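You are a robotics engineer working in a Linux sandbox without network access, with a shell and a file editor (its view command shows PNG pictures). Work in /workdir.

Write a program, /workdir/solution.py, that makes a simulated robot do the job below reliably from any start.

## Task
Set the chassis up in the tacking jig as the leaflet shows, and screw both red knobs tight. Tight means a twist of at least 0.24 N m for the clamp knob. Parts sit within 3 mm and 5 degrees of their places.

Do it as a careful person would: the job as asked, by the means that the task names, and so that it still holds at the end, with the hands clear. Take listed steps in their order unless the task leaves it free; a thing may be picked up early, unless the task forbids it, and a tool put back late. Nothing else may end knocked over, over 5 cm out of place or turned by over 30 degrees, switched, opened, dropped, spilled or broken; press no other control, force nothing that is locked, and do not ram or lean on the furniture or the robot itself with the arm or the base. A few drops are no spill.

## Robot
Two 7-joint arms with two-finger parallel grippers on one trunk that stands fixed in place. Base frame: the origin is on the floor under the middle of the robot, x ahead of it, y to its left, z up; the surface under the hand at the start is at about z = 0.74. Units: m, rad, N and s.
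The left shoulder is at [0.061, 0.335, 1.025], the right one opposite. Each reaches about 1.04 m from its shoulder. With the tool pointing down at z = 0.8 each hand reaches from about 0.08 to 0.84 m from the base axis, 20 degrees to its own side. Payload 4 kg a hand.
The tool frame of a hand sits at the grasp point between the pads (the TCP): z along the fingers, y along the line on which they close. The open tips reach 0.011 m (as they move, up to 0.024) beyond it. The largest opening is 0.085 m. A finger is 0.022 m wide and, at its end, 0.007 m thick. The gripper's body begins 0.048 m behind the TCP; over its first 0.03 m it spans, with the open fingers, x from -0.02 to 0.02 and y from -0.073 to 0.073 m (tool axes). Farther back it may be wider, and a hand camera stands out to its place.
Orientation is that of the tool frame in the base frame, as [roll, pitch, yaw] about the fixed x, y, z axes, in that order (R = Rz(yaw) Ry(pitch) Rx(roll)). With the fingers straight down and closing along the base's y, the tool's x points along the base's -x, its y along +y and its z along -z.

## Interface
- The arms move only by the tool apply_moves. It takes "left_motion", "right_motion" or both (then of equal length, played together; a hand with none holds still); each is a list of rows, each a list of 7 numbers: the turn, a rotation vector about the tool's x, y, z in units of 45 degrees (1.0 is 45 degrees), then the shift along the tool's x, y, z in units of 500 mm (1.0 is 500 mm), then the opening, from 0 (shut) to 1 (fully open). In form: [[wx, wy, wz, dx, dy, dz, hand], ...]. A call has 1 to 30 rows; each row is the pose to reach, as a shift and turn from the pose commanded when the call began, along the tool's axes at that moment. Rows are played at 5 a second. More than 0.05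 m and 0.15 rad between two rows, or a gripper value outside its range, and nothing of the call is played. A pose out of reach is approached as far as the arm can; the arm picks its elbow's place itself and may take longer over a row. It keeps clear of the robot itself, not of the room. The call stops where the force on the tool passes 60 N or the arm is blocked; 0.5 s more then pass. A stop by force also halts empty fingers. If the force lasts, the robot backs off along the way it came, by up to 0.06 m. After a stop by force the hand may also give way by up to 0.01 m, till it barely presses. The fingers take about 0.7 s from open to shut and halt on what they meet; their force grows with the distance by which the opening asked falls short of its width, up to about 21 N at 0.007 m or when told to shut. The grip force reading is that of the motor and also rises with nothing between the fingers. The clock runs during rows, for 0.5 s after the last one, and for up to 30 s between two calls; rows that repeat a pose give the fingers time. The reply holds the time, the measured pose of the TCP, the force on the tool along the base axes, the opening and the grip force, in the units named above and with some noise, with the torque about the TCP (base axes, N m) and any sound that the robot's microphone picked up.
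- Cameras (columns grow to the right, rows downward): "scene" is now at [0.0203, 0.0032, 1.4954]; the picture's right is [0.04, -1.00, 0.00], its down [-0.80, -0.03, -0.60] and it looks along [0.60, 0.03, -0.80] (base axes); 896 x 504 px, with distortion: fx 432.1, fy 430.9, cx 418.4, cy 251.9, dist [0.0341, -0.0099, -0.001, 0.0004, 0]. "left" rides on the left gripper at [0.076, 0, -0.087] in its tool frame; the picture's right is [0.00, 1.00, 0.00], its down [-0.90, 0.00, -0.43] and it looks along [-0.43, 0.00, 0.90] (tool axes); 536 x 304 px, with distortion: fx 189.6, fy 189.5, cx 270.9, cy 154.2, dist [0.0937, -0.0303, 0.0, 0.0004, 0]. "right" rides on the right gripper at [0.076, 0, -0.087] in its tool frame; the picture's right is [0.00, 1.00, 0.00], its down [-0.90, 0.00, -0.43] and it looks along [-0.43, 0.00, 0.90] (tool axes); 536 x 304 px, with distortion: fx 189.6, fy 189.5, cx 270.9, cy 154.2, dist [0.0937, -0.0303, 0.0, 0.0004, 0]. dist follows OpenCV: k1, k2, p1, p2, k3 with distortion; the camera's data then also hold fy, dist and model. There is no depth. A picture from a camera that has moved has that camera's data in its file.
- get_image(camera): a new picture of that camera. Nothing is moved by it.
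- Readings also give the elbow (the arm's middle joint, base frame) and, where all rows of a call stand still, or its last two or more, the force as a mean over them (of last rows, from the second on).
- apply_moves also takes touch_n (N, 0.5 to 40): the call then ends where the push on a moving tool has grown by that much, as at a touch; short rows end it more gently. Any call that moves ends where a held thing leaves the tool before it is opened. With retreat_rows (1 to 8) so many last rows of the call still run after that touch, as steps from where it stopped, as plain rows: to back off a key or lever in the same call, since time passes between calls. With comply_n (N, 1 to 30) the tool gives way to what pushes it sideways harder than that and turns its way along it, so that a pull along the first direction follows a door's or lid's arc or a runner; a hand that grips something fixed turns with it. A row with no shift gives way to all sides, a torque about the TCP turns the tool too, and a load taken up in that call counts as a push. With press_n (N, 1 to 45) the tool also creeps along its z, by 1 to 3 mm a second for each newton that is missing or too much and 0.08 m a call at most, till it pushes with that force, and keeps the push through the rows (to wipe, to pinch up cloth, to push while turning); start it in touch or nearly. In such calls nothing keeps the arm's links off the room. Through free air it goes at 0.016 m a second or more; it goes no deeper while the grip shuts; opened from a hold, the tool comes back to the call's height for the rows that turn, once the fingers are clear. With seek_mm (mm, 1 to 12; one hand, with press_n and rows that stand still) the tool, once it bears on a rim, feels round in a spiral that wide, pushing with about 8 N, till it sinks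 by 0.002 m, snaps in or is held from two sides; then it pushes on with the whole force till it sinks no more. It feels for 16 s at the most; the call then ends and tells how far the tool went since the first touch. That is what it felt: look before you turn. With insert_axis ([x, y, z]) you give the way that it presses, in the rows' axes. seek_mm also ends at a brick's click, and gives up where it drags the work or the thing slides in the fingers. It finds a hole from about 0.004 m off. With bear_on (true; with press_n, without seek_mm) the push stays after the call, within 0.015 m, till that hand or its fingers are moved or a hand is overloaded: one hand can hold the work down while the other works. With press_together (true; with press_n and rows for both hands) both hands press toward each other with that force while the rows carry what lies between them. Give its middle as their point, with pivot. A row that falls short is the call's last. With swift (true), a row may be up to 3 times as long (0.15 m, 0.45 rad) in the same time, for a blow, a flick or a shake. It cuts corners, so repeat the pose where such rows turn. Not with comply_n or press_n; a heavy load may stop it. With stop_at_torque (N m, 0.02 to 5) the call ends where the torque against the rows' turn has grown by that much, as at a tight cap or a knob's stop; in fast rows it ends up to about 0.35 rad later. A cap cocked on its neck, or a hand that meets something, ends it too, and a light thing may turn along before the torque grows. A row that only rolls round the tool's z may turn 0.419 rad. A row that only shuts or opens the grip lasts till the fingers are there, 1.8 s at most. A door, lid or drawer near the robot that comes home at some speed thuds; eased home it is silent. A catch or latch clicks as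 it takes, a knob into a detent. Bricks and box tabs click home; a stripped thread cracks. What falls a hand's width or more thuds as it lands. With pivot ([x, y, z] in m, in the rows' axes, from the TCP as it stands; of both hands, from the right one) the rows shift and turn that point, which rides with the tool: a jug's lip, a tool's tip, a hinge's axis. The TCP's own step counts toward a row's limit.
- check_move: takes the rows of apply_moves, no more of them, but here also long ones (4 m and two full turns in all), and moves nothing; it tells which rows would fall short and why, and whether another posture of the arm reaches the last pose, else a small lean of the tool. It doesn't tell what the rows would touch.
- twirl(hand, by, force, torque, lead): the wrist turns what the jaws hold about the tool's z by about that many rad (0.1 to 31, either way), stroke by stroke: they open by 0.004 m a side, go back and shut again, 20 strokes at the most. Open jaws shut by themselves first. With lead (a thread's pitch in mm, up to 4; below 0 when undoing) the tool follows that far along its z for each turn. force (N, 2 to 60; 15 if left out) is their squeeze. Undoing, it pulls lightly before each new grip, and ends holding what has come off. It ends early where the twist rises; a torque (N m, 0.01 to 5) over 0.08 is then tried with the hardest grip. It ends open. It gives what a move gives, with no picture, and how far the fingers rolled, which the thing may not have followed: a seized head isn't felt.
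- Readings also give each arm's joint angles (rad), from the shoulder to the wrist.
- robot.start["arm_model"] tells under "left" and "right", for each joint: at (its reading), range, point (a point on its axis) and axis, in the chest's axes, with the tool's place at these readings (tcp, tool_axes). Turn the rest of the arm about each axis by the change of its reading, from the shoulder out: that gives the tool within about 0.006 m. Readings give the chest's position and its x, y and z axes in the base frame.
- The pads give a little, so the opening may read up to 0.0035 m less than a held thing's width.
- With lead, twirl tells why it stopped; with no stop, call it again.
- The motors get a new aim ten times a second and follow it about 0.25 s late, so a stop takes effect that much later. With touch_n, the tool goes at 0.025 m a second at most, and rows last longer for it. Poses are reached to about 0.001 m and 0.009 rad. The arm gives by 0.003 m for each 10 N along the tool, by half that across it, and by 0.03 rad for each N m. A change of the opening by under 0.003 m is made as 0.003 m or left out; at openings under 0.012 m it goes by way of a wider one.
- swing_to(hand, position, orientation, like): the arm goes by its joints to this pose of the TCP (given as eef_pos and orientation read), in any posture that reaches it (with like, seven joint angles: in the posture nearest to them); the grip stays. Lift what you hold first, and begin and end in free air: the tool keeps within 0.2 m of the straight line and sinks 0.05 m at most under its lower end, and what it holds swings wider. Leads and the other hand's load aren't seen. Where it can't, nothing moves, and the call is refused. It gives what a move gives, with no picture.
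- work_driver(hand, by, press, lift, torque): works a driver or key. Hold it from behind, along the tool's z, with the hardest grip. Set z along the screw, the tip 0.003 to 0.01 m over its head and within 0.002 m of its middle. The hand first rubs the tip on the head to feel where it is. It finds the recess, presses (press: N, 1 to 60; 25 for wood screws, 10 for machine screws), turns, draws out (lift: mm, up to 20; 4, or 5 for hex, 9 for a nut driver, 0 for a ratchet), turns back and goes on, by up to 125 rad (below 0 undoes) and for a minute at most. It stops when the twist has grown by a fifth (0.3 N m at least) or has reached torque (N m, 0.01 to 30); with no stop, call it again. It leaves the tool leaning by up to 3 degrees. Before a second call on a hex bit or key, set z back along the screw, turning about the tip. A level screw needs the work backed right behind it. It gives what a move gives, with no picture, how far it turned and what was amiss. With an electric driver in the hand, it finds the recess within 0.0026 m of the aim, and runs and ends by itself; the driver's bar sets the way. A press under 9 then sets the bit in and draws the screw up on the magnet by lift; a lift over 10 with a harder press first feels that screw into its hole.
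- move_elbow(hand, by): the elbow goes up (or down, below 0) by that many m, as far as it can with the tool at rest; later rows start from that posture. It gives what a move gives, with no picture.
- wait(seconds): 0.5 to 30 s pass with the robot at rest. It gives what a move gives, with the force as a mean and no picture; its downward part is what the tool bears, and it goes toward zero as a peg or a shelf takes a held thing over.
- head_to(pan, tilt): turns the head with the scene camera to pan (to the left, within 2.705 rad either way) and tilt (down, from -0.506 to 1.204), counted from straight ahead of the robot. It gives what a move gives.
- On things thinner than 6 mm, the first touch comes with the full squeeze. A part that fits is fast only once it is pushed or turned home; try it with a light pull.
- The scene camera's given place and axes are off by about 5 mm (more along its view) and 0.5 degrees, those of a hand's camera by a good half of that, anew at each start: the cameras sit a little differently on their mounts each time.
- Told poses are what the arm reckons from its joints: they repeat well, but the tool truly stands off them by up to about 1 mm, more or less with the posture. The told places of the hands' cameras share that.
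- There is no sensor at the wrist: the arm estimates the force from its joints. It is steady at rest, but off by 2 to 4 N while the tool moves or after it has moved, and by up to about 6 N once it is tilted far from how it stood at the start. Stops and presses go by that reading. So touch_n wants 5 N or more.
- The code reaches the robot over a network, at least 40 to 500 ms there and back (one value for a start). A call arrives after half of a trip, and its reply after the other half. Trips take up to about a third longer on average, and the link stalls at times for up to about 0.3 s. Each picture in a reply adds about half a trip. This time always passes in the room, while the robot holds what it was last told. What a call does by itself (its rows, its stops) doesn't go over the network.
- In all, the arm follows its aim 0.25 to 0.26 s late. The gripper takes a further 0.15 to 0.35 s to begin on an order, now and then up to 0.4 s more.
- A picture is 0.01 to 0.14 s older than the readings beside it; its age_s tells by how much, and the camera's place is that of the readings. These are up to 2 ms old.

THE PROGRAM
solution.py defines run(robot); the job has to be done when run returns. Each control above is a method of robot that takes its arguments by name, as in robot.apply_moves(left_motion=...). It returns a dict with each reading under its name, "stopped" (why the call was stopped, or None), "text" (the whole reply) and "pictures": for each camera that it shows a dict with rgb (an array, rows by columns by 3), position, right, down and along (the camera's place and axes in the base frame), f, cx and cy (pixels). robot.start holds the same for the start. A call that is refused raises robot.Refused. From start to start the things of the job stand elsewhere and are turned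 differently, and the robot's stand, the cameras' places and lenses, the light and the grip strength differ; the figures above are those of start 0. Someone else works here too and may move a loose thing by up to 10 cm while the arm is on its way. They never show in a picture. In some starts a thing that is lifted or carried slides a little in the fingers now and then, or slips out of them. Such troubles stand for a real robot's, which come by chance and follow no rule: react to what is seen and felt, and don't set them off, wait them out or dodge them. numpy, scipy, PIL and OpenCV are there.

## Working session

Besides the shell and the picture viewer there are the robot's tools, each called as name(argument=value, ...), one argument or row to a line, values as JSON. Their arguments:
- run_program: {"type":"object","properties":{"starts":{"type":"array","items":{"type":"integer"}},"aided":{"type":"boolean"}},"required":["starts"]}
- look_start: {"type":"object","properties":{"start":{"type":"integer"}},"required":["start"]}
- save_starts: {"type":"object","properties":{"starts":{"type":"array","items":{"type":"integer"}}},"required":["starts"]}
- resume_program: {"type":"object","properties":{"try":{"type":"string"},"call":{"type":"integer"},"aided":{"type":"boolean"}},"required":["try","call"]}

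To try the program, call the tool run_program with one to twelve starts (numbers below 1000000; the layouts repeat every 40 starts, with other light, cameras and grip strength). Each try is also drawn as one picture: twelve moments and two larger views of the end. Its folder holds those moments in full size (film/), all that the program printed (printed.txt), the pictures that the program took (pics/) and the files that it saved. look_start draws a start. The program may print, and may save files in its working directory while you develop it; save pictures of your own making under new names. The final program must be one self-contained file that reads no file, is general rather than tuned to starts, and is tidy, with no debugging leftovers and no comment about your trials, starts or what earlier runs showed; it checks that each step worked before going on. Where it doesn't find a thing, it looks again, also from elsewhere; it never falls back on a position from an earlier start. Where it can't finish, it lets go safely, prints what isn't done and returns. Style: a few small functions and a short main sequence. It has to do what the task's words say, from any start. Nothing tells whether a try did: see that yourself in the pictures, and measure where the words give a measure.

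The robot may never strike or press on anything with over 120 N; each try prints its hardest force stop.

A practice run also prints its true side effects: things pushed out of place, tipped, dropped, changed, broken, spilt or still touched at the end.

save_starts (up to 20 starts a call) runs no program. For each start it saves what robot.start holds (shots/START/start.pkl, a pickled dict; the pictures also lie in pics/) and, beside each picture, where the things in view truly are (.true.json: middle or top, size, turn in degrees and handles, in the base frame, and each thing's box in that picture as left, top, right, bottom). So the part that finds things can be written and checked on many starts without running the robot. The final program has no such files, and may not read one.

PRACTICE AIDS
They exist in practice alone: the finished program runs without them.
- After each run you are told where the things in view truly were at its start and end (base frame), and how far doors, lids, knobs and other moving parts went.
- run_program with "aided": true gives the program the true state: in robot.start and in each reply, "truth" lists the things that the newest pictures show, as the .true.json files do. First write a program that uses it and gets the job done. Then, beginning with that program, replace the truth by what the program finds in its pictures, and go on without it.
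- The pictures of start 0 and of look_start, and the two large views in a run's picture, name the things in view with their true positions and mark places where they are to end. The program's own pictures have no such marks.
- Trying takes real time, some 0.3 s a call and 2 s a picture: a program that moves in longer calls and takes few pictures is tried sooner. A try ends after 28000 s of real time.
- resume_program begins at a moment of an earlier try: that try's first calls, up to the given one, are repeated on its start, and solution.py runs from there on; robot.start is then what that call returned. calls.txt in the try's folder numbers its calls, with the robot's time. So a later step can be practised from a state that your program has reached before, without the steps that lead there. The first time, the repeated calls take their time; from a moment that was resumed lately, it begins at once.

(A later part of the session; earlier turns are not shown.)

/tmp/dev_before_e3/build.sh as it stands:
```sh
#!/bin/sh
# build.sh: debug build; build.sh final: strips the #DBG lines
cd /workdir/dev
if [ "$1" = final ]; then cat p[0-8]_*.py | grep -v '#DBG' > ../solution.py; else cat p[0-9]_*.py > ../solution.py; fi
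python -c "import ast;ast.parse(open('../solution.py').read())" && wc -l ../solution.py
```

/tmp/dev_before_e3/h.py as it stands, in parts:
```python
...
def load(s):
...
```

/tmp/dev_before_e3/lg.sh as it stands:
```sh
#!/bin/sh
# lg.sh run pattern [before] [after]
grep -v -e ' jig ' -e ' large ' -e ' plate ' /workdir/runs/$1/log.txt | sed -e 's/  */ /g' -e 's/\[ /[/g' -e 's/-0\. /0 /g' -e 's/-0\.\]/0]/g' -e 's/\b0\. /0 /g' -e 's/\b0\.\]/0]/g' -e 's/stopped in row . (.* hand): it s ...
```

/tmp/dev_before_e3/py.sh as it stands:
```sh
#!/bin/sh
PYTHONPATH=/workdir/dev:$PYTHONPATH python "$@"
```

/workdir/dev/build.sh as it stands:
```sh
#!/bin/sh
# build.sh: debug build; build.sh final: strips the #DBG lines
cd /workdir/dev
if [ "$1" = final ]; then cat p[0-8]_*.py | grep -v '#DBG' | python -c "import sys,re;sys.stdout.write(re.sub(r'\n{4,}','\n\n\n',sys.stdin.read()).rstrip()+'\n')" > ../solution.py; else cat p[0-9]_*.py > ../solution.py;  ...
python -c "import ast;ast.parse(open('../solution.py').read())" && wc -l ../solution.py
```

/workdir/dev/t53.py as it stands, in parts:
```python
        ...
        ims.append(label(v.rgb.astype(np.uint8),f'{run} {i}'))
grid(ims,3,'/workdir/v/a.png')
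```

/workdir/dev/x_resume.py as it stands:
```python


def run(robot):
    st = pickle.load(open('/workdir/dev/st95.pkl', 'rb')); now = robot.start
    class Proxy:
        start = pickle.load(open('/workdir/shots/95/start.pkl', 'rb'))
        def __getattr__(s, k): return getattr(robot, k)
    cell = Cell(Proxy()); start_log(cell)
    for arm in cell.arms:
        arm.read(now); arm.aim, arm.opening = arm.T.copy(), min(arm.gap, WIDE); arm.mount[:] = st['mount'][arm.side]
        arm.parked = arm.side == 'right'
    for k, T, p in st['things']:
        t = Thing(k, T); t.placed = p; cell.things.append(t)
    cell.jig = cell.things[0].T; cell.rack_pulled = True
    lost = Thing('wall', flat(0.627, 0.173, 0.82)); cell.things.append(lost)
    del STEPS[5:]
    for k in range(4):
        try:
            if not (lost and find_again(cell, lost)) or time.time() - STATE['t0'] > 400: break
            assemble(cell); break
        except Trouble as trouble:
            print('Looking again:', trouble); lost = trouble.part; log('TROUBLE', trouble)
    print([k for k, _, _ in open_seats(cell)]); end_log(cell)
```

resume_program(
  try="036_start95",
  call=256,
)

```text
start 95: the program ran to its end; ended at 757 s after 58 calls; force stops 0; side effects: none; picture: runs/040_start95/film.png
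truly, at the start (base frame, m): chassis channel middle [0.368, 0.248, 0.76], turned -31.0 degrees; spine plate middle [0.718, 0.344, 0.767], turned -93.0 degrees; vented end wall middle [0.637, 0.405, 0.767], turned -3.0 degrees; arched divider middle [0.633, 0.329, 0.767], turned -3.0 degrees; arched divider middle [0.631, 0.291, 0.767], turned -3.0 degrees; vented end wall middle [0.635, 0.367, 0.767], turned -3.0 degrees; copper backing bar middle [0.547, -0.225, 0.746], turned 124.0 degrees; locating pin middle [0.568, -0.415, 0.762], turned 66.0 degrees; weld boss middle [0.763, -0.318, 0.766], turned 105.0 degrees; heel post middle [0.581, -0.461, 0.775], turned 129.0 degrees; clamp strap middle [0.54, -0.343, 0.745], turned 38.0 degrees; thick washer middle [0.678, -0.252, 0.768], turned -84.0 degrees; copper backing bar middle [0.438, -0.026, 0.746], turned -7.0 degrees; locating pin middle [0.382, -0.415, 0.762], turned 112.0 degrees; weld boss middle [0.468, -0.227, 0.748], turned -98.0 degrees; heel post middle [0.716, -0.406, 0.775], turned -129.0 degrees
truly, at the end (base frame, m): chassis channel middle [0.62, 0.049, 0.788], turned -91.0 degrees; spine plate middle [0.718, 0.344, 0.767], turned -93.0 degrees; vented end wall middle [0.621, 0.121, 0.789], turned -1.0 degrees; arched divider middle [0.633, 0.329, 0.767], turned -3.0 degrees; arched divider middle [0.631, 0.291, 0.767], turned -3.0 degrees; vented end wall middle [0.62, -0.023, 0.789], turned -1.0 degrees; copper backing bar middle [0.62, -0.022, 0.762], turned 90.0 degrees; weld boss middle [0.644, 0.001, 0.778], turned 118.0 degrees; heel post middle [0.581, -0.461, 0.775], turned 129.0 degrees; clamp strap middle [0.54, -0.343, 0.745], turned 38.0 degrees; thick washer middle [0.678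, -0.252, 0.768], turned -84.0 degrees; copper backing bar middle [0.62, 0.122, 0.762], turned 90.0 degrees; locating pin middle [0.644, 0.001, 0.77], turned -145.0 degrees; weld boss middle [0.597, 0.098, 0.778], turned -24.0 degrees; heel post middle [0.716, -0.406, 0.775], turned -129.0 degrees; clamp strap middle [0.873, -0.383, 0.745], turned -156.0 degrees
Looking again: the wall had too little room around it
[]
placed 9 jig [619.24  49.71]
```

```bash
cd /workdir/dev; tail -2 ../runs/039_start95/calls.txt; sed -i -e "s/flat(0.627, 0.173, 0.82)/flat(0.481, 0.127, 0.74)/" -e "s/arm.parked = arm.side == 'right'/arm.parked = False/" -e "s/> 400/> 200/" x_resume.py; ./build.sh; cat x_resume.py >> ../solution.py
```

```text
356 857.0 s apply_moves
357 858.8 s apply_moves
2022 ../solution.py
```

resume_program(
  try="039_start95",
  call=357,
)

```text
start 95: the program ran to its end; ended at 1049 s after 62 calls; force stops 0; side effects: none; picture: runs/041_start95/film.png
truly, at the start (base frame, m): chassis channel middle [0.368, 0.248, 0.76], turned -31.0 degrees; spine plate middle [0.718, 0.344, 0.767], turned -93.0 degrees; vented end wall middle [0.637, 0.405, 0.767], turned -3.0 degrees; arched divider middle [0.633, 0.329, 0.767], turned -3.0 degrees; arched divider middle [0.631, 0.291, 0.767], turned -3.0 degrees; vented end wall middle [0.635, 0.367, 0.767], turned -3.0 degrees; copper backing bar middle [0.547, -0.225, 0.746], turned 124.0 degrees; locating pin middle [0.568, -0.415, 0.762], turned 66.0 degrees; weld boss middle [0.763, -0.318, 0.766], turned 105.0 degrees; heel post middle [0.581, -0.461, 0.775], turned 129.0 degrees; clamp strap middle [0.54, -0.343, 0.745], turned 38.0 degrees; thick washer middle [0.678, -0.252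, 0.768], turned -84.0 degrees; copper backing bar middle [0.438, -0.026, 0.746], turned -7.0 degrees; locating pin middle [0.382, -0.415, 0.762], turned 112.0 degrees; weld boss middle [0.468, -0.227, 0.748], turned -98.0 degrees; heel post middle [0.716, -0.406, 0.775], turned -129.0 degrees
truly, at the end (base frame, m): chassis channel middle [0.62, 0.05, 0.788], turned -90.0 degrees; spine plate middle [0.718, 0.344, 0.767], turned -93.0 degrees; vented end wall middle [0.62, 0.121, 0.789], turned 0.0 degrees; arched divider middle [0.633, 0.329, 0.767], turned -3.0 degrees; arched divider middle [0.631, 0.291, 0.767], turned -3.0 degrees; vented end wall middle [0.62, -0.023, 0.789], turned 0.0 degrees; copper backing bar middle [0.62, -0.022, 0.762], turned 90.0 degrees; locating pin middle [0.596, 0.098, 0.77], turned -172.0 degrees; weld boss middle [0.644, 0.001, 0.778], turned 120.0 degrees; heel post middle [0.581, -0.461, 0.775], turned 129.0 degrees; clamp strap middle [0.54, -0.343, 0.745], turned 38.0 degrees; thick washer middle [0.678, -0.252, 0.768], turned -84.0 degrees; copper backing bar middle [0.62, 0.122, 0.762], turned 90.0 degrees; locating pin middle [0.644, 0.002, 0.77], turned -144.0 degrees; weld boss middle [0.596, 0.098, 0.778], turned -24.0 degrees; heel post middle [0.716, -0.406, 0.775], turned -129.0 degrees
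[]
placed 9 jig [619.24  49.71]
```

```bash
cd /workdir/dev; W=150 ./lg.sh 041_start95 'PLAN|down|gap|INSPECT|PRESS' | head -12; mkdir -p bak042; cp p[0-9]_*.py bak042/; ./build.sh final; python /tmp/names.py; grep -c -E 'DBG|pickle|st95' ../solution.py; cp ../solution.py bak042/solution_final.py; timeout 200 ./py.sh smoke.py 24 2>&1 | tail -2; cmp ../solution.py bak042/solution_final.py && echo same
```

```text
[8] PLAN wall right 4.79 lean [-34.94 -21.63] head 170 [-32.99 7.31 19. ] swing 0 from [0.48 0.13 0.74] to [0.45 0 0.89] stop 928.1
[8] down [0.08 -0.1 -3.44] None
[8] gap 0.0378 [1.4 -1.4 2.4]
--
[11] PLAN wall left 3.91 lean [17.33 22.5 ] head 14 [8. 0 19.] swing 0 from [0.45 0.01 0.91] to [0.62 -0.02 0.77] seat 961.2
[11] down [0.36 -0.46 0.39] None
[11] gap 0.002 [0.4 1.1 -3.1]
[13] INSPECT 0.9 [1.01 0.48 -0.3 ][0 -0.6 0.3] 
--
[15] PRESS wall [-0.04 0.06] 
1950 ../solution.py
undefined []
unused ['_', 'run']
attrs only stored set()
placed {'view'}
placed {'view'}
longest [(30, 'plan_transfer'), (28, 'fit'), (26, 'find_missing'), (25, 'grips'), (23, 'press_on'), (23, 'find_jig'), (21, 'outline'), (20, 'advance')]
max line 146
0
24 The chassis is set up and both knobs are tight.
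   sim 988 calls 414 lead 0.075 cpu 33 stops 3
same
```

run_program(
  starts=[91,93,96,99,100,101,102,103,117,137],
)

```text
start 91: the program ran to its end; ended at 1548 s after 578 calls; force stops 0; side effects: none; picture: runs/042_start91/film.png
truly, at the start (base frame, m): chassis channel middle [0.439, 0.334, 0.76], turned 179.0 degrees; spine plate middle [0.756, 0.383, 0.767], turned -90.0 degrees; vented end wall middle [0.672, 0.441, 0.767], turned 0.0 degrees; arched divider middle [0.672, 0.365, 0.767], turned 0.0 degrees; arched divider middle [0.672, 0.327, 0.767], turned 0.0 degrees; vented end wall middle [0.672, 0.403, 0.767], turned 0.0 degrees; copper backing bar middle [0.406, 0.148, 0.746], turned -108.0 degrees; locating pin middle [0.837, -0.175, 0.762], turned -142.0 degrees; weld boss middle [0.69, -0.382, 0.748], turned -128.0 degrees; heel post middle [0.734, 0.091, 0.775], turned 90.0 degrees; clamp strap middle [0.456, -0.387, 0.745], turned -168.0 degrees; thick washer middle [0.673, -0.256, 0.768], turned -84.0 degrees; copper backing bar middle [0.431, -0.196, 0.746], turned 33.0 degrees; locating pin middle [0.435, -0.095, 0.762], turned 151.0 degrees; weld boss middle [0.597, -0.149, 0.748], turned -100.0 degrees; heel post middle [0.599, -0.356, 0.775], turned -157.0 degrees
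truly, at the end (base frame, m): chassis channel middle [0.621, 0.05, 0.788], turned 90.0 degrees; spine plate middle [0.621, 0.049, 0.789], turned 90.0 degrees; vented end wall middle [0.621, 0.121, 0.789], turned 0.0 degrees; arched divider middle [0.621, 0.026, 0.789], turned 0.0 degrees; arched divider middle [0.621, 0.074, 0.789], turned 0.0 degrees; vented end wall middle [0.621, -0.022, 0.789], turned 0.0 degrees; copper backing bar middle [0.62, 0.122, 0.762], turned -90.0 degrees; locating pin middle [0.644, 0.002, 0.77], turned -79.0 degrees; weld boss middle [0.644, 0.002, 0.778], turned -115.0 degrees; heel post middle [0.62, 0.184, 0.783], turned 30.0 degrees; clamp strap middle [0.62, -0.054, 0.813], turned -90.0 degrees; copper backing bar middle [0.62, -0.022, 0.762], turned 90.0 degrees; locating pin middle [0.596, 0.098, 0.77], turned -147.0 degrees; weld boss middle [0.597, 0.098, 0.778], turned -99.0 degrees; heel post middle [0.62, -0.084, 0.783], turned -67.0 degrees; clamp strap middle [0.62, 0.154, 0.813], turned 90.0 degrees
Looking again: the fingers did not get hold of the pin
The chassis is set up and both knobs are tight.

start 93: the program ran to its end; ended at 1474 s after 558 calls; force stops 0; side effects: none; picture: runs/042_start93/film.png
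truly, at the start (base frame, m): chassis channel middle [0.368, 0.309, 0.76], turned 4.0 degrees; spine plate middle [0.757, 0.347, 0.767], turned -85.0 degrees; vented end wall middle [0.668, 0.396, 0.767], turned 5.0 degrees; arched divider middle [0.675, 0.32, 0.767], turned 5.0 degrees; arched divider middle [0.678, 0.282, 0.767], turned 5.0 degrees; vented end wall middle [0.671, 0.358, 0.767], turned 5.0 degrees; copper backing bar middle [0.405, -0.235, 0.746], turned 19.0 degrees; locating pin middle [0.576, -0.345, 0.762], turned -140.0 degrees; weld boss middle [0.52, -0.105, 0.748], turned 110.0 degrees; heel post middle [0.702, -0.401, 0.775], turned 143.0 degrees; clamp strap middle [0.341, -0.36, 0.745], turned -74.0 degrees; thick washer middle [0.682, -0.253, 0.768], turned -88.0 degrees; copper backing bar middle [0.44, -0.105, 0.746], turned -32.0 degrees; locating pin middle [0.769, 0.022, 0.762], turned -37.0 degrees; weld boss middle [0.627, -0.003, 0.768], turned 100.0 degrees; heel post middle [0.763, -0.054, 0.775], turned -168.0 degrees
truly, at the end (base frame, m): chassis channel middle [0.621, 0.05, 0.788], turned -90.0 degrees; spine plate middle [0.621, 0.05, 0.789], turned -90.0 degrees; vented end wall middle [0.621, 0.122, 0.789], turned 0.0 degrees; arched divider middle [0.621, 0.026, 0.789], turned 0.0 degrees; arched divider middle [0.621, 0.074, 0.789], turned 0.0 degrees; vented end wall middle [0.621, -0.022, 0.789], turned 0.0 degrees; copper backing bar middle [0.62, -0.022, 0.762], turned 90.0 degrees; locating pin middle [0.644, 0.002, 0.77], turned -51.0 degrees; weld boss middle [0.644, 0.002, 0.778], turned 93.0 degrees; heel post middle [0.62, -0.084, 0.783], turned -127.0 degrees; clamp strap middle [0.62, -0.055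, 0.813], turned -90.0 degrees; copper backing bar middle [0.62, 0.122, 0.762], turned 90.0 degrees; locating pin middle [0.596, 0.098, 0.77], turned -98.0 degrees; weld boss middle [0.596, 0.098, 0.778], turned 179.0 degrees; heel post middle [0.62, 0.184, 0.783], turned 162.0 degrees; clamp strap middle [0.621, 0.154, 0.813], turned 90.0 degrees
The chassis is set up and both knobs are tight.

start 96: the program ran to its end; ended at 2093 s after 675 calls; force stops 0; side effects: none; picture: runs/042_start96/film.png
truly, at the start (base frame, m): chassis channel middle [0.452, 0.196, 0.76], turned 174.0 degrees; spine plate middle [0.787, 0.284, 0.767], turned -93.0 degrees; vented end wall middle [0.707, 0.346, 0.767], turned -3.0 degrees; arched divider middle [0.702, 0.27, 0.767], turned -3.0 degrees; arched divider middle [0.7, 0.232, 0.767], turned -3.0 degrees; vented end wall middle [0.704, 0.308, 0.767], turned -3.0 degrees; copper backing bar middle [0.452, -0.063, 0.746], turned 103.0 degrees; locating pin middle [0.761, -0.138, 0.762], turned -30.0 degrees; weld boss middle [0.72, -0.473, 0.748], turned 123.0 degrees; heel post middle [0.77, -0.18, 0.775], turned 168.0 degrees; clamp strap middle [0.597, -0.389, 0.745], turned 13.0 degrees; thick washer middle [0.699, -0.361, 0.768], turned -94.0 degrees; copper backing bar middle [0.579, -0.307, 0.746], turned 46.0 degrees; locating pin middle [0.741, 0.045, 0.762], turned 37.0 degrees; weld boss middle [0.635, -0.429, 0.748], turned -47.0 degrees; heel post middle [0.909, -0.354, 0.775], turned 57.0 degrees
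truly, at the end (base frame, m): chassis channel middle [0.621, -0.05, 0.788], turned 90.0 degrees; spine plate middle [0.621, -0.05, 0.789], turned -90.0 degrees; vented end wall middle [0.621, 0.022, 0.789], turned 0.0 degrees; arched divider middle [0.621, -0.074, 0.789], turned 0.0 degrees; arched divider middle [0.621, -0.026, 0.789], turned 0.0 degrees; vented end wall middle [0.621, -0.122, 0.789], turned 0.0 degrees; copper backing bar middle [0.62, 0.022, 0.762], turned 90.0 degrees; heel post middle [0.62, 0.084, 0.783], turned -118.0 degrees; clamp strap middle [0.62, -0.155, 0.813], turned -90.0 degrees; locating pin middle [0.596, -0.002, 0.77], turned -23.0 degrees; weld boss middle [0.597, -0.002, 0.778], turned -15.0 degrees; heel post middle [0.62, -0.184, 0.783], turned 116.0 degrees; clamp strap middle [0.62, 0.055, 0.813], turned 90.0 degrees; clamp knob middle [0.62, 0.054, 0.832], turned -139.0 degrees; clamp knob middle [0.62, -0.154, 0.832], turned 177.0 degrees; pin holder middle [0.727, -0.337, 0.753], turned -94.0 degrees
Looking again: the divider slipped out of the fingers
Looking again: the right arm did not get through: out of reach
The chassis is set up and both knobs are tight.

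start 99: the program ran to its end; ended at 1752 s after 608 calls; force stops 0; side effects: none; picture: runs/042_start99/film.png
truly, at the start (base frame, m): chassis channel middle [0.518, 0.407, 0.76], turned -1.0 degrees; spine plate middle [0.812, 0.418, 0.767], turned -85.0 degrees; vented end wall middle [0.724, 0.467, 0.767], turned 5.0 degrees; arched divider middle [0.73, 0.391, 0.767], turned 5.0 degrees; arched divider middle [0.733, 0.354, 0.767], turned 5.0 degrees; vented end wall middle [0.727, 0.429, 0.767], turned 5.0 degrees; copper backing bar middle [0.554, -0.148, 0.746], turned 77.0 degrees; locating pin middle [0.479, -0.011, 0.762], turned -128.0 degrees; weld boss middle [0.663, -0.09, 0.748], turned 136.0 degrees; heel post middle [0.617, -0.096, 0.775], turned 123.0 degrees; clamp strap middle [0.505, -0.255, 0.745], turned -90.0 degrees; thick washer middle [0.733, -0.266, 0.768], turned -84.0 degrees; copper backing bar middle [0.511, 0.214, 0.746], turned 118.0 degrees; locating pin middle [0.501, -0.077, 0.762], turned -69.0 degrees; weld boss middle [0.676, 0.05, 0.768], turned 4.0 degrees; heel post middle [0.932, -0.137, 0.775], turned 53.0 degrees
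truly, at the end (base frame, m): chassis channel middle [0.67, 0.101, 0.788], turned -90.0 degrees; spine plate middle [0.67, 0.101, 0.789], turned 90.0 degrees; vented end wall middle [0.67, 0.173, 0.789], turned 0.0 degrees; arched divider middle [0.67, 0.077, 0.789], turned 0.0 degrees; arched divider middle [0.67, 0.125, 0.789], turned 0.0 degrees; vented end wall middle [0.67, 0.029, 0.789], turned 0.0 degrees; copper backing bar middle [0.67, 0.027, 0.762], turned 90.0 degrees; locating pin middle [0.646, 0.148, 0.77], turned -146.0 degrees; weld boss middle [0.646, 0.148, 0.778], turned 134.0 degrees; heel post middle [0.67, 0.234, 0.783], turned 92.0 degrees; clamp strap middle [0.671, 0.204, 0.813], turned 90.0 degrees; copper backing bar middle [0.67, 0.172, 0.762], turned 90.0 degrees; locating pin middle [0.694, 0.052, 0.77], turned -99.0 degrees; weld boss middle [0.694, 0.053, 0.778], turned 60.0 degrees; heel post middle [0.67, -0.034, 0.783], turned 53.0 degrees; clamp strap middle [0.67, -0.005, 0.813], turned -90.0 degrees
The chassis is set up and both knobs are tight.

start 100: the program ran to its end; ended at 1761 s after 645 calls; force stops 0; side effects: none; picture: runs/042_start100/film.png
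truly, at the start (base frame, m): chassis channel middle [0.439, 0.214, 0.76], turned -31.0 degrees; spine plate middle [0.729, 0.334, 0.767], turned -99.0 degrees; vented end wall middle [0.654, 0.403, 0.767], turned -9.0 degrees; arched divider middle [0.643, 0.328, 0.767], turned -9.0 degrees; arched divider middle [0.637, 0.29, 0.767], turned -9.0 degrees; vented end wall middle [0.648, 0.365, 0.767], turned -9.0 degrees; copper backing bar middle [0.528, -0.232, 0.746], turned 8.0 degrees; locating pin middle [0.445, -0.386, 0.762], turned -13.0 degrees; weld boss middle [0.656, 0.123, 0.768], turned 90.0 degrees; heel post middle [0.581, -0.461, 0.775], turned -109.0 degrees; clamp strap middle [0.425, 0.005, 0.745], turned -62.0 degrees; thick washer middle [0.7, -0.308, 0.768], turned -89.0 degrees; copper backing bar middle [0.442, -0.24, 0.746], turned -125.0 degrees; locating pin middle [0.664, -0.488, 0.762], turned 112.0 degrees; weld boss middle [0.619, 0.032, 0.768], turned -100.0 degrees; heel post middle [0.494, -0.349, 0.775], turned 166.0 degrees
truly, at the end (base frame, m): chassis channel middle [0.619, 0.0, 0.788], turned -89.0 degrees; spine plate middle [0.619, 0.0, 0.789], turned 91.0 degrees; vented end wall middle [0.619, 0.072, 0.789], turned 0.0 degrees; arched divider middle [0.62, -0.024, 0.789], turned 1.0 degrees; arched divider middle [0.619, 0.024, 0.789], turned 1.0 degrees; vented end wall middle [0.62, -0.072, 0.789], turned 1.0 degrees; copper backing bar middle [0.62, 0.072, 0.762], turned 90.0 degrees; heel post middle [0.62, -0.134, 0.783], turned -4.0 degrees; clamp strap middle [0.62, 0.105, 0.813], turned 90.0 degrees; copper backing bar middle [0.62, -0.072, 0.762], turned -90.0 degrees; heel post middle [0.62, 0.134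, 0.783], turned -104.0 degrees; clamp strap middle [0.62, -0.105, 0.813], turned -90.0 degrees; clamp knob middle [0.62, 0.104, 0.832], turned 109.0 degrees; clamp knob middle [0.62, -0.104, 0.832], turned 98.0 degrees; sheet holder middle [0.665, 0.346, 0.749], turned -99.0 degrees
Looking again: the strap is no longer where it was
The chassis is set up and both knobs are tight.

start 101: the program ran to its end; ended at 1557 s after 550 calls; force stops 0; side effects: none; picture: runs/042_start101/film.png
truly, at the start (base frame, m): chassis channel middle [0.432, 0.015, 0.76], turned 24.0 degrees; spine plate middle [0.766, 0.362, 0.767], turned -83.0 degrees; vented end wall middle [0.676, 0.408, 0.767], turned 7.0 degrees; arched divider middle [0.685, 0.333, 0.767], turned 7.0 degrees; arched divider middle [0.689, 0.295, 0.767], turned 7.0 degrees; vented end wall middle [0.68, 0.37, 0.767], turned 7.0 degrees; copper backing bar middle [0.518, -0.132, 0.746], turned 27.0 degrees; locating pin middle [0.687, -0.315, 0.762], turned -101.0 degrees; weld boss middle [0.854, -0.327, 0.748], turned -25.0 degrees; heel post middle [0.384, -0.229, 0.775], turned 165.0 degrees; clamp strap middle [0.593, -0.45, 0.745], turned 73.0 degrees; thick washer middle [0.749, -0.326, 0.768], turned -90.0 degrees; copper backing bar middle [0.588, -0.26, 0.746], turned 65.0 degrees; locating pin middle [0.796, -0.089, 0.762], turned -39.0 degrees; weld boss middle [0.539, -0.433, 0.748], turned -71.0 degrees; heel post middle [0.594, -0.203, 0.775], turned -99.0 degrees
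truly, at the end (base frame, m): chassis channel middle [0.67, 0.0, 0.788], turned 90.0 degrees; spine plate middle [0.671, 0.0, 0.789], turned -90.0 degrees; vented end wall middle [0.671, 0.072, 0.789], turned 0.0 degrees; arched divider middle [0.671, -0.024, 0.789], turned 0.0 degrees; arched divider middle [0.671, 0.024, 0.789], turned 0.0 degrees; vented end wall middle [0.671, -0.072, 0.789], turned 0.0 degrees; copper backing bar middle [0.67, 0.072, 0.762], turned 90.0 degrees; locating pin middle [0.694, -0.048, 0.77], turned -11.0 degrees; weld boss middle [0.646, 0.048, 0.778], turned -26.0 degrees; heel post middle [0.67, -0.134, 0.783], turned -120.0 degrees; clamp strap middle [0.67, 0.105, 0.813], turned 90.0 degrees; copper backing bar middle [0.67, -0.072, 0.762], turned 90.0 degrees; locating pin middle [0.646, 0.048, 0.77], turned 34.0 degrees; weld boss middle [0.694, -0.048, 0.778], turned -41.0 degrees; heel post middle [0.67, 0.134, 0.783], turned -115.0 degrees; clamp strap middle [0.67, -0.105, 0.813], turned -90.0 degrees
The chassis is set up and both knobs are tight.

start 102: the program ran to its end; ended at 2360 s after 767 calls; force stops 4, the hardest at 67 N; side effects: none; picture: runs/042_start102/film.png
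truly, at the start (base frame, m): chassis channel middle [0.494, 0.316, 0.76], turned 178.0 degrees; spine plate middle [0.826, 0.45, 0.767], turned -89.0 degrees; vented end wall middle [0.741, 0.506, 0.767], turned 1.0 degrees; arched divider middle [0.743, 0.43, 0.767], turned 1.0 degrees; arched divider middle [0.743, 0.392, 0.767], turned 1.0 degrees; vented end wall middle [0.742, 0.468, 0.767], turned 1.0 degrees; copper backing bar middle [0.529, 0.18, 0.746], turned 143.0 degrees; locating pin middle [0.792, 0.296, 0.762], turned 153.0 degrees; weld boss middle [0.604, -0.252, 0.748], turned -128.0 degrees; heel post middle [0.774, -0.344, 0.775], turned -36.0 degrees; clamp strap middle [0.535, -0.206, 0.745], turned 119.0 degrees; thick washer middle [0.773, -0.213, 0.768], turned -78.0 degrees; copper backing bar middle [0.679, -0.426, 0.746], turned 94.0 degrees; locating pin middle [0.516, 0.076, 0.762], turned 39.0 degrees; weld boss middle [0.744, -0.003, 0.768], turned 138.0 degrees; heel post middle [0.812, 0.059, 0.775], turned 131.0 degrees
truly, at the end (base frame, m): chassis channel middle [0.721, 0.1, 0.788], turned 90.0 degrees; spine plate middle [0.721, 0.1, 0.789], turned 90.0 degrees; vented end wall middle [0.721, 0.172, 0.789], turned 0.0 degrees; arched divider middle [0.721, 0.076, 0.789], turned 0.0 degrees; arched divider middle [0.721, 0.124, 0.789], turned 0.0 degrees; vented end wall middle [0.721, 0.028, 0.789], turned 0.0 degrees; copper backing bar middle [0.72, 0.172, 0.762], turned 90.0 degrees; locating pin middle [0.696, 0.148, 0.77], turned -117.0 degrees; weld boss middle [0.744, 0.052, 0.778], turned -108.0 degrees; heel post middle [0.72, -0.034, 0.783], turned 25.0 degrees; clamp strap middle [0.72, -0.005, 0.813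], turned -90.0 degrees; copper backing bar middle [0.72, 0.027, 0.762], turned 90.0 degrees; locating pin middle [0.744, 0.052, 0.77], turned -7.0 degrees; weld boss middle [0.696, 0.148, 0.778], turned -118.0 degrees; heel post middle [0.72, 0.234, 0.783], turned 86.0 degrees; clamp strap middle [0.72, 0.205, 0.813], turned 90.0 degrees
Looking again: the left arm did not get through: stopped in row 5 (left hand): the force on the tool passed its limit at 67 N (the readings are from after the stop); the commanded pose is now the measured one
Looking again: the strap slipped out of the fingers
Looking again: the washer slipped out of the fingers
The chassis is set up and both knobs are tight.

start 103: the program ran to its end; ended at 1623 s after 562 calls; force stops 0; side effects: none; picture: runs/042_start103/film.png
truly, at the start (base frame, m): chassis channel middle [0.487, 0.248, 0.76], turned -176.0 degrees; spine plate middle [0.776, 0.307, 0.767], turned -82.0 degrees; vented end wall middle [0.684, 0.351, 0.767], turned 8.0 degrees; arched divider middle [0.695, 0.276, 0.767], turned 8.0 degrees; arched divider middle [0.701, 0.238, 0.767], turned 8.0 degrees; vented end wall middle [0.69, 0.314, 0.767], turned 8.0 degrees; copper backing bar middle [0.505, -0.139, 0.746], turned -147.0 degrees; locating pin middle [0.777, -0.175, 0.762], turned 148.0 degrees; weld boss middle [0.581, 0.008, 0.748], turned -72.0 degrees; heel post middle [0.632, -0.17, 0.775], turned -127.0 degrees; clamp strap middle [0.616, -0.253, 0.745], turned -49.0 degrees; thick washer middle [0.76, -0.339, 0.768], turned -91.0 degrees; copper backing bar middle [0.401, -0.316, 0.746], turned -91.0 degrees; locating pin middle [0.837, 0.077, 0.762], turned -35.0 degrees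; weld boss middle [0.47, -0.226, 0.748], turned 19.0 degrees; heel post middle [0.701, -0.365, 0.775], turned -66.0 degrees
truly, at the end (base frame, m): chassis channel middle [0.671, 0.0, 0.788], turned 90.0 degrees; spine plate middle [0.671, 0.0, 0.789], turned -90.0 degrees; vented end wall middle [0.671, 0.072, 0.789], turned 0.0 degrees; arched divider middle [0.671, -0.024, 0.789], turned 0.0 degrees; arched divider middle [0.671, 0.024, 0.789], turned 0.0 degrees; vented end wall middle [0.671, -0.072, 0.789], turned 0.0 degrees; copper backing bar middle [0.67, 0.072, 0.762], turned -90.0 degrees; locating pin middle [0.694, -0.048, 0.77], turned -137.0 degrees; weld boss middle [0.646, 0.048, 0.778], turned -75.0 degrees; heel post middle [0.67, 0.134, 0.783], turned -167.0 degrees; clamp strap middle [0.671, 0.105, 0.813], turned 90.0 degrees; copper backing bar middle [0.67, -0.072, 0.762], turned -90.0 degrees; locating pin middle [0.646, 0.048, 0.77], turned -124.0 degrees; weld boss middle [0.694, -0.048, 0.778], turned 21.0 degrees; heel post middle [0.67, -0.134, 0.783], turned 24.0 degrees; clamp strap middle [0.671, -0.105, 0.813], turned -90.0 degrees
The chassis is set up and both knobs are tight.

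start 117: the program ran to its end; ended at 1628 s after 602 calls; force stops 0; side effects: none; picture: runs/042_start117/film.png
truly, at the start (base frame, m): chassis channel middle [0.471, 0.322, 0.76], turned -1.0 degrees; spine plate middle [0.772, 0.324, 0.767], turned -95.0 degrees; vented end wall middle [0.693, 0.388, 0.767], turned -5.0 degrees; arched divider middle [0.686, 0.312, 0.767], turned -5.0 degrees; arched divider middle [0.683, 0.275, 0.767], turned -5.0 degrees; vented end wall middle [0.69, 0.35, 0.767], turned -5.0 degrees; copper backing bar middle [0.516, -0.37, 0.746], turned -94.0 degrees; locating pin middle [0.462, -0.041, 0.762], turned 146.0 degrees; weld boss middle [0.802, -0.273, 0.748], turned -22.0 degrees; heel post middle [0.577, -0.171, 0.775], turned 56.0 degrees; clamp strap middle [0.423, -0.274, 0.745], turned -127.0 degrees; thick washer middle [0.645, -0.285, 0.768], turned -92.0 degrees; copper backing bar middle [0.451, 0.098, 0.746], turned 124.0 degrees; locating pin middle [0.788, -0.219, 0.762], turned -121.0 degrees; weld boss middle [0.411, -0.21, 0.748], turned 29.0 degrees; heel post middle [0.771, -0.338, 0.775], turned 80.0 degrees
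truly, at the end (base frame, m): chassis channel middle [0.62, 0.05, 0.788], turned -91.0 degrees; spine plate middle [0.62, 0.051, 0.789], turned 89.0 degrees; vented end wall middle [0.622, 0.122, 0.789], turned -1.0 degrees; arched divider middle [0.62, 0.026, 0.789], turned -1.0 degrees; arched divider middle [0.621, 0.074, 0.789], turned -1.0 degrees; vented end wall middle [0.619, -0.022, 0.789], turned -1.0 degrees; copper backing bar middle [0.62, -0.022, 0.762], turned -90.0 degrees; locating pin middle [0.596, 0.098, 0.77], turned -144.0 degrees; weld boss middle [0.644, 0.002, 0.778], turned -24.0 degrees; heel post middle [0.62, 0.184, 0.783], turned 41.0 degrees; clamp strap middle [0.62, -0.055, 0.813], turned -90.0 degrees; copper backing bar middle [0.62, 0.122, 0.762], turned 90.0 degrees; locating pin middle [0.644, 0.002, 0.77], turned -41.0 degrees; weld boss middle [0.597, 0.098, 0.778], turned 89.0 degrees; heel post middle [0.62, -0.084, 0.783], turned 156.0 degrees; clamp strap middle [0.62, 0.154, 0.813], turned 90.0 degrees
Looking again: the bar slipped out of the fingers
The chassis is set up and both knobs are tight.

start 137: the program ran to its end; ended at 2247 s after 736 calls; force stops 0; side effects: none; picture: runs/042_start137/film.png
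truly, at the start (base frame, m): chassis channel middle [0.422, 0.218, 0.76], turned 63.0 degrees; spine plate middle [0.732, 0.39, 0.767], turned -81.0 degrees; vented end wall middle [0.64, 0.434, 0.767], turned 9.0 degrees; arched divider middle [0.652, 0.359, 0.767], turned 9.0 degrees; arched divider middle [0.658, 0.321, 0.767], turned 9.0 degrees; vented end wall middle [0.646, 0.396, 0.767], turned 9.0 degrees; copper backing bar middle [0.766, 0.107, 0.746], turned -176.0 degrees; locating pin middle [0.536, -0.261, 0.762], turned 137.0 degrees; weld boss middle [0.535, -0.087, 0.748], turned -112.0 degrees; heel post middle [0.722, -0.38, 0.775], turned -37.0 degrees; clamp strap middle [0.551, -0.39, 0.745], turned -16.0 degrees; thick washer middle [0.705, -0.259, 0.768], turned -93.0 degrees; copper backing bar middle [0.38, -0.305, 0.746], turned -38.0 degrees; locating pin middle [0.9, -0.241, 0.762], turned 92.0 degrees; weld boss middle [0.413, -0.131, 0.748], turned -147.0 degrees; heel post middle [0.63, -0.391, 0.775], turned -76.0 degrees
truly, at the end (base frame, m): chassis channel middle [0.619, 0.05, 0.788], turned 90.0 degrees; spine plate middle [0.619, 0.05, 0.789], turned -90.0 degrees; vented end wall middle [0.62, 0.122, 0.789], turned 0.0 degrees; arched divider middle [0.62, 0.026, 0.789], turned 0.0 degrees; arched divider middle [0.62, 0.074, 0.789], turned 0.0 degrees; vented end wall middle [0.62, -0.022, 0.789], turned 0.0 degrees; copper backing bar middle [0.62, 0.122, 0.762], turned -90.0 degrees; locating pin middle [0.596, 0.098, 0.77], turned -146.0 degrees; weld boss middle [0.595, 0.098, 0.778], turned -111.0 degrees; heel post middle [0.62, 0.184, 0.783], turned 54.0 degrees; clamp strap middle [0.621, -0.055, 0.813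], turned -90.0 degrees; thick washer middle [0.621, 0.154, 0.82], turned -84.0 degrees; copper backing bar middle [0.62, -0.022, 0.762], turned 90.0 degrees; locating pin middle [0.644, 0.002, 0.77], turned 122.0 degrees; weld boss middle [0.644, 0.002, 0.778], turned -154.0 degrees; heel post middle [0.62, -0.084, 0.783], turned 15.0 degrees
Looking again: the fingers did not get hold of the bar
Looking again: the wall slipped out of the fingers
Looking again: the washer slipped out of the fingers
The chassis is set up and both knobs are tight.
```

```bash
cd /workdir; cmp solution.py dev/bak042/solution_final.py && echo same; ls runs/042_start102 runs/042_start102/film; ls runs/042_start102/pics | wc -l; ls runs/042_start102/pics | sed -n '1,12p'; tail -3 runs/042_start102/calls.txt; cat runs/042_start102/printed.txt | cut -c1-250; cut -d' ' -f4- runs/042_start102/calls.txt | sort | uniq -c; for s in 91 93 96 99 100 101 102 103 117 137; do echo -n "$s: twirls $(grep -c twirl runs/042_start$s/calls.txt); "; done
cat > /tmp/end.py <<'E'
import cv2,glob,numpy as np
ims=[]
for s in (91,93,96,99,100,101,102,103,117,137):
    im=cv2.imread(sorted(glob.glob(f'/workdir/runs/042_start{s}/film/*.png'))[-1]); h,w=im.shape[:2]
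    hsv=im.astype(int); red=(hsv[...,2]-hsv[...,1]>60)&(hsv[...,2]-hsv[...,0]>60)&(abs(hsv[...,1]-hsv[...,0])<30)
    red[:int(.3*h)]=0; ys,xs=np.nonzero(red); cx,cy=int(np.median(xs)*0+(xs.min()+xs.max())/2),int(np.median(ys))+8
    r=int(0.085*w); c=cv2.resize(im[cy-int(r*.55):cy+int(r*.55),cx-r:cx+r],(380,210),interpolation=cv2.INTER_CUBIC)
    cv2.putText(c,str(s),(4,16),0,0.6,(0,255,255),2); ims.append(c)
ims+=[0*ims[0]]*2
cv2.imwrite('/workdir/v/a.png',np.vstack([np.hstack(ims[i:i+4]) for i in (0,4,8)])); print(im.shape)
E
python /tmp/end.py
```

```text
same
runs/042_start102:
calls.txt
film
film.png
pics
printed.txt
solution.py

runs/042_start102/film:
00_0s.png
01_41s.png
02_100s.png
03_176s.png
04_322s.png
05_509s.png
06_841s.png
07_1153s.png
08_1421s.png
09_1663s.png
10_2099s.png
11_2360s.png
428
000_left.json
000_left.png
000_right.json
000_right.png
000_scene.json
000_scene.png
007_scene.json
007_scene.png
010_left.json
010_left.png
012_left.json
012_left.png
765 2351.8 s apply_moves
766 2357.1 s apply_moves
767 2359.9 s swing_to
Looking again: the left arm did not get through: stopped in row 5 (left hand): the force on the tool passed its limit at 67 N (the readings are from after the stop); the commanded pose is now the measured one
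Looking again: the strap slipped out of the fingers
Looking again: the washer slipped out of the fingers
The chassis is set up and both knobs are tight.
    538 apply_moves
    211 get_image
      4 swing_to
     14 twirl
91: twirls 14; 93: twirls 14; 96: twirls 14; 99: twirls 14; 100: twirls 14; 101: twirls 14; 102: twirls 14; 103: twirls 14; 117: twirls 14; 137: twirls 14; (400, 640, 3)
```

View /workdir/v/a.png

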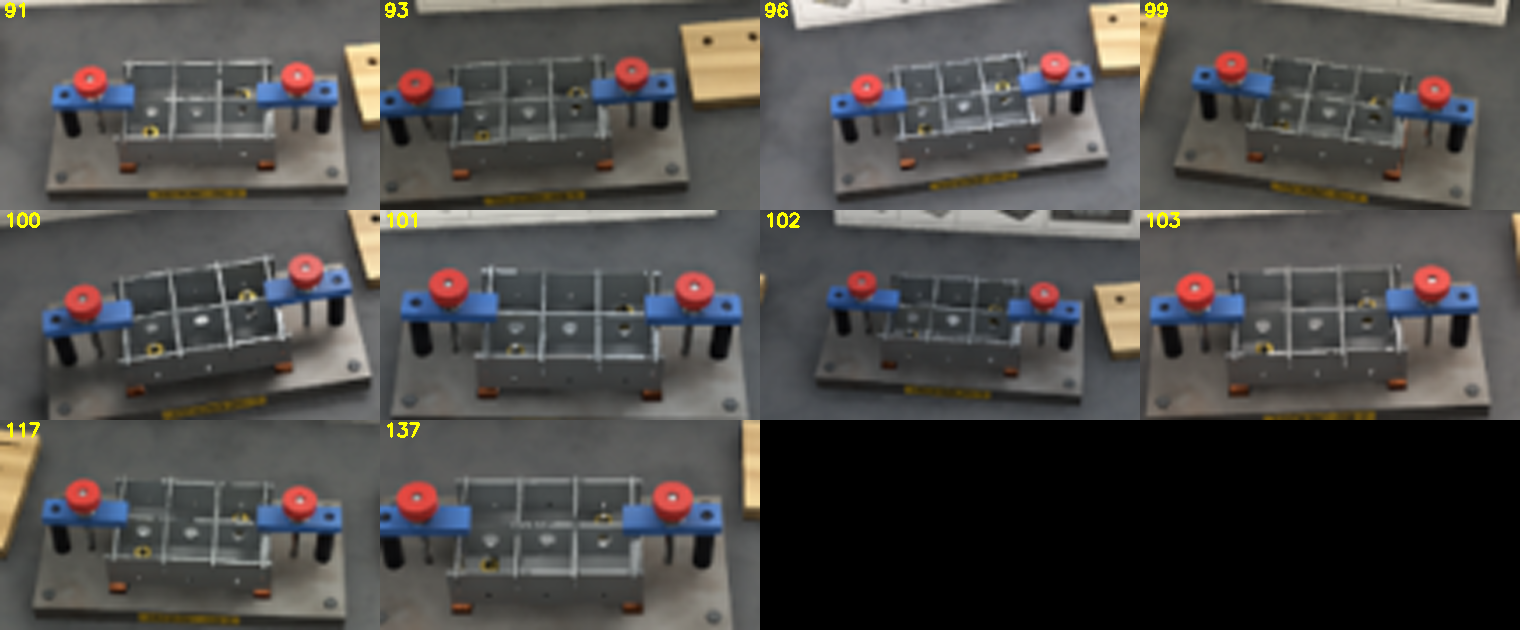

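View /workdir/runs/042_start102/film.png

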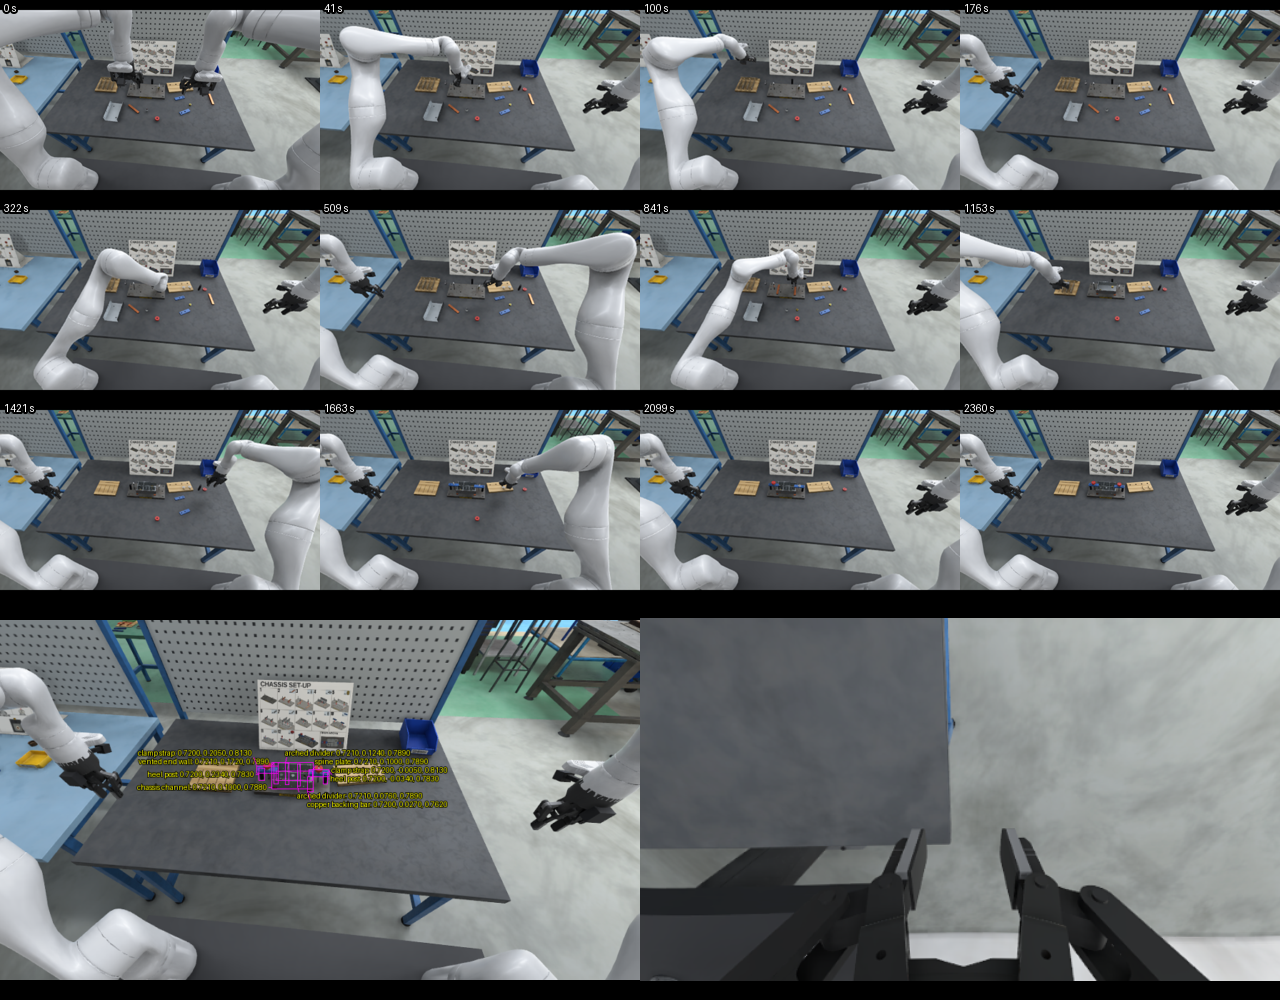

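```bash
cd /workdir/runs/042_start102; cat > /tmp/p.py <<'E'
import json,glob,numpy as np
calls={int(l.split()[0]):(float(l.split()[1]),l.split()[3]) for l in open('calls.txt') if l[0].isdigit()}
prev=0
for f in sorted(glob.glob('pics/*.json')):
    n=int(f[5:8])
    if 50<n<165:
        d=json.load(open(f)); print(f[5:-5],calls[n][0],'moves',[round(calls[k][0]-calls[k-1][0],1) for k in range(prev+1,n)][:24],np.round(d['position'],3),np.round(d['along'],2))
    prev=n
E
python /tmp/p.py | cut -c1-210; grep -c 'passed its limit' ../0[23]*/log.txt | grep -v ':0'
```

```text
052_left 125.4 moves [0.3, 2.9] [0.864 0.42  1.044] [ 0.22  0.   -0.98]
054_left 128.5 moves [2.8] [0.78 0.42 1.04] [-0.01 -0.   -1.  ]
057_left 135.5 moves [3.8, 0.4] [0.673 0.419 1.036] [-0.13  0.   -0.99]
059_left 138.8 moves [0.3] [0.555 0.418 1.03 ] [-0.24 -0.   -0.97]
063_right 175.9 moves [0.4, 3.0, 0.3] [ 0.558 -0.082  1.03 ] [-0.23 -0.   -0.97]
066_right 183.0 moves [3.5, 3.3] [ 0.677 -0.082  1.036] [-0.13  0.01 -0.99]
068_right 186.1 moves [2.7] [ 0.784 -0.08   1.041] [-0.01 -0.   -1.  ]
070_right 197.0 moves [6.6] [ 0.869 -0.079  1.045] [ 0.21  0.   -0.98]
073_right 200.4 moves [0.4, 2.6] [ 0.87  -0.32   1.045] [ 0.22  0.   -0.98]
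076_right 240.3 moves [34.4, 5.1] [ 0.786 -0.32   1.04 ] [-0.01 -0.   -1.  ]
078_right 243.3 moves [2.6] [ 0.678 -0.321  1.035] [-0.13 -0.   -0.99]
080_right 249.2 moves [5.5] [ 0.56  -0.323  1.03 ] [-0.23  0.   -0.97]
085_left 264.4 moves [2.6, 0.4, 6.4, 5.5] [0.709 0.039 0.973] [ 0.13 -0.04 -0.99]
088_left 274.6 moves [2.7, 0.3] [0.77  0.076 0.98 ] [ 0.13 -0.05 -0.99]
092_right 282.1 moves [4.1, 0.4, 2.6] [ 0.744 -0.398  0.991] [-0.14  0.   -0.99]
094_right 306.1 moves [23.7] [ 0.789 -0.344  0.984] [-0.14  0.   -0.99]
098_left 315.5 moves [2.6, 0.4, 4.6] [0.746 0.243 0.978] [-0.08  0.01 -1.  ]
100_left 319.2 moves [1.5] [0.793 0.296 0.973] [-0.08  0.   -1.  ]
103_left 324.2 moves [1.0, 2.0] [0.485 0.032 0.981] [-0.21  0.12 -0.97]
105_left 329.0 moves [2.3] [0.55  0.058 0.97 ] [-0.21  0.12 -0.97]
109_right 338.7 moves [2.3, 2.0, 1.1] [ 0.702 -0.078  0.996] [-0.06 -0.03 -1.  ]
111_right 342.1 moves [0.3] [ 0.718 -0.009  0.992] [-0.06 -0.03 -1.  ]
115_left 348.5 moves [0.3, 2.8, 0.4] [0.424 0.313 0.976] [-0.24 -0.02 -0.97]
117_left 352.3 moves [0.4] [0.464 0.372 0.965] [-0.24 -0.02 -0.97]
120_left 355.9 moves [0.3, 2.9] [ 0.639 -0.058  0.921] [ 0.34  0.   -0.94]
122_left 359.1 moves [2.8] [ 0.682 -0.003  0.935] [ 0.34  0.   -0.94]
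137_left 388.9 moves [3.1, 0.3, 3.3, 5.1, 1.0, 0.3, 3.0, 0.4, 3.0, 0.4, 2.8, 0.3, 3.7, 0.3] [0.507 0.117 1.031] [-0.23  0.   -0.97]
140_left 392.6 moves [0.3, 3.1] [0.626 0.118 1.036] [-0.13  0.   -0.99]
142_left 396.0 moves [3.0] [0.733 0.12  1.04 ] [-0.01 -0.   -1.  ]
144_left 430.1 moves [33.7] [0.816 0.12  1.044] [ 0.21 -0.   -0.98]
146_left 433.0 moves [2.6] [0.815 0.361 1.045] [ 0.22  0.   -0.98]
148_left 442.4 moves [5.1] [0.73  0.359 1.04 ] [-0.01  0.   -1.  ]
150_left 446.7 moves [4.0] [0.624 0.359 1.035] [-0.13 -0.   -0.99]
153_left 478.7 moves [2.6, 0.3] [0.505 0.357 1.03 ] [-0.23  0.   -0.97]
157_right 487.5 moves [0.4, 2.6, 0.4] [ 0.508 -0.144  1.03 ] [-0.23  0.   -0.97]
159_right 490.6 moves [0.4] [ 0.628 -0.141  1.035] [-0.13 -0.   -0.99]
161_right 495.0 moves [0.3] [ 0.735 -0.14   1.04 ] [-0.01  0.   -1.  ]
164_right 498.3 moves [0.3, 2.6] [ 0.818 -0.14   1.045] [ 0.22  0.   -0.98]
```

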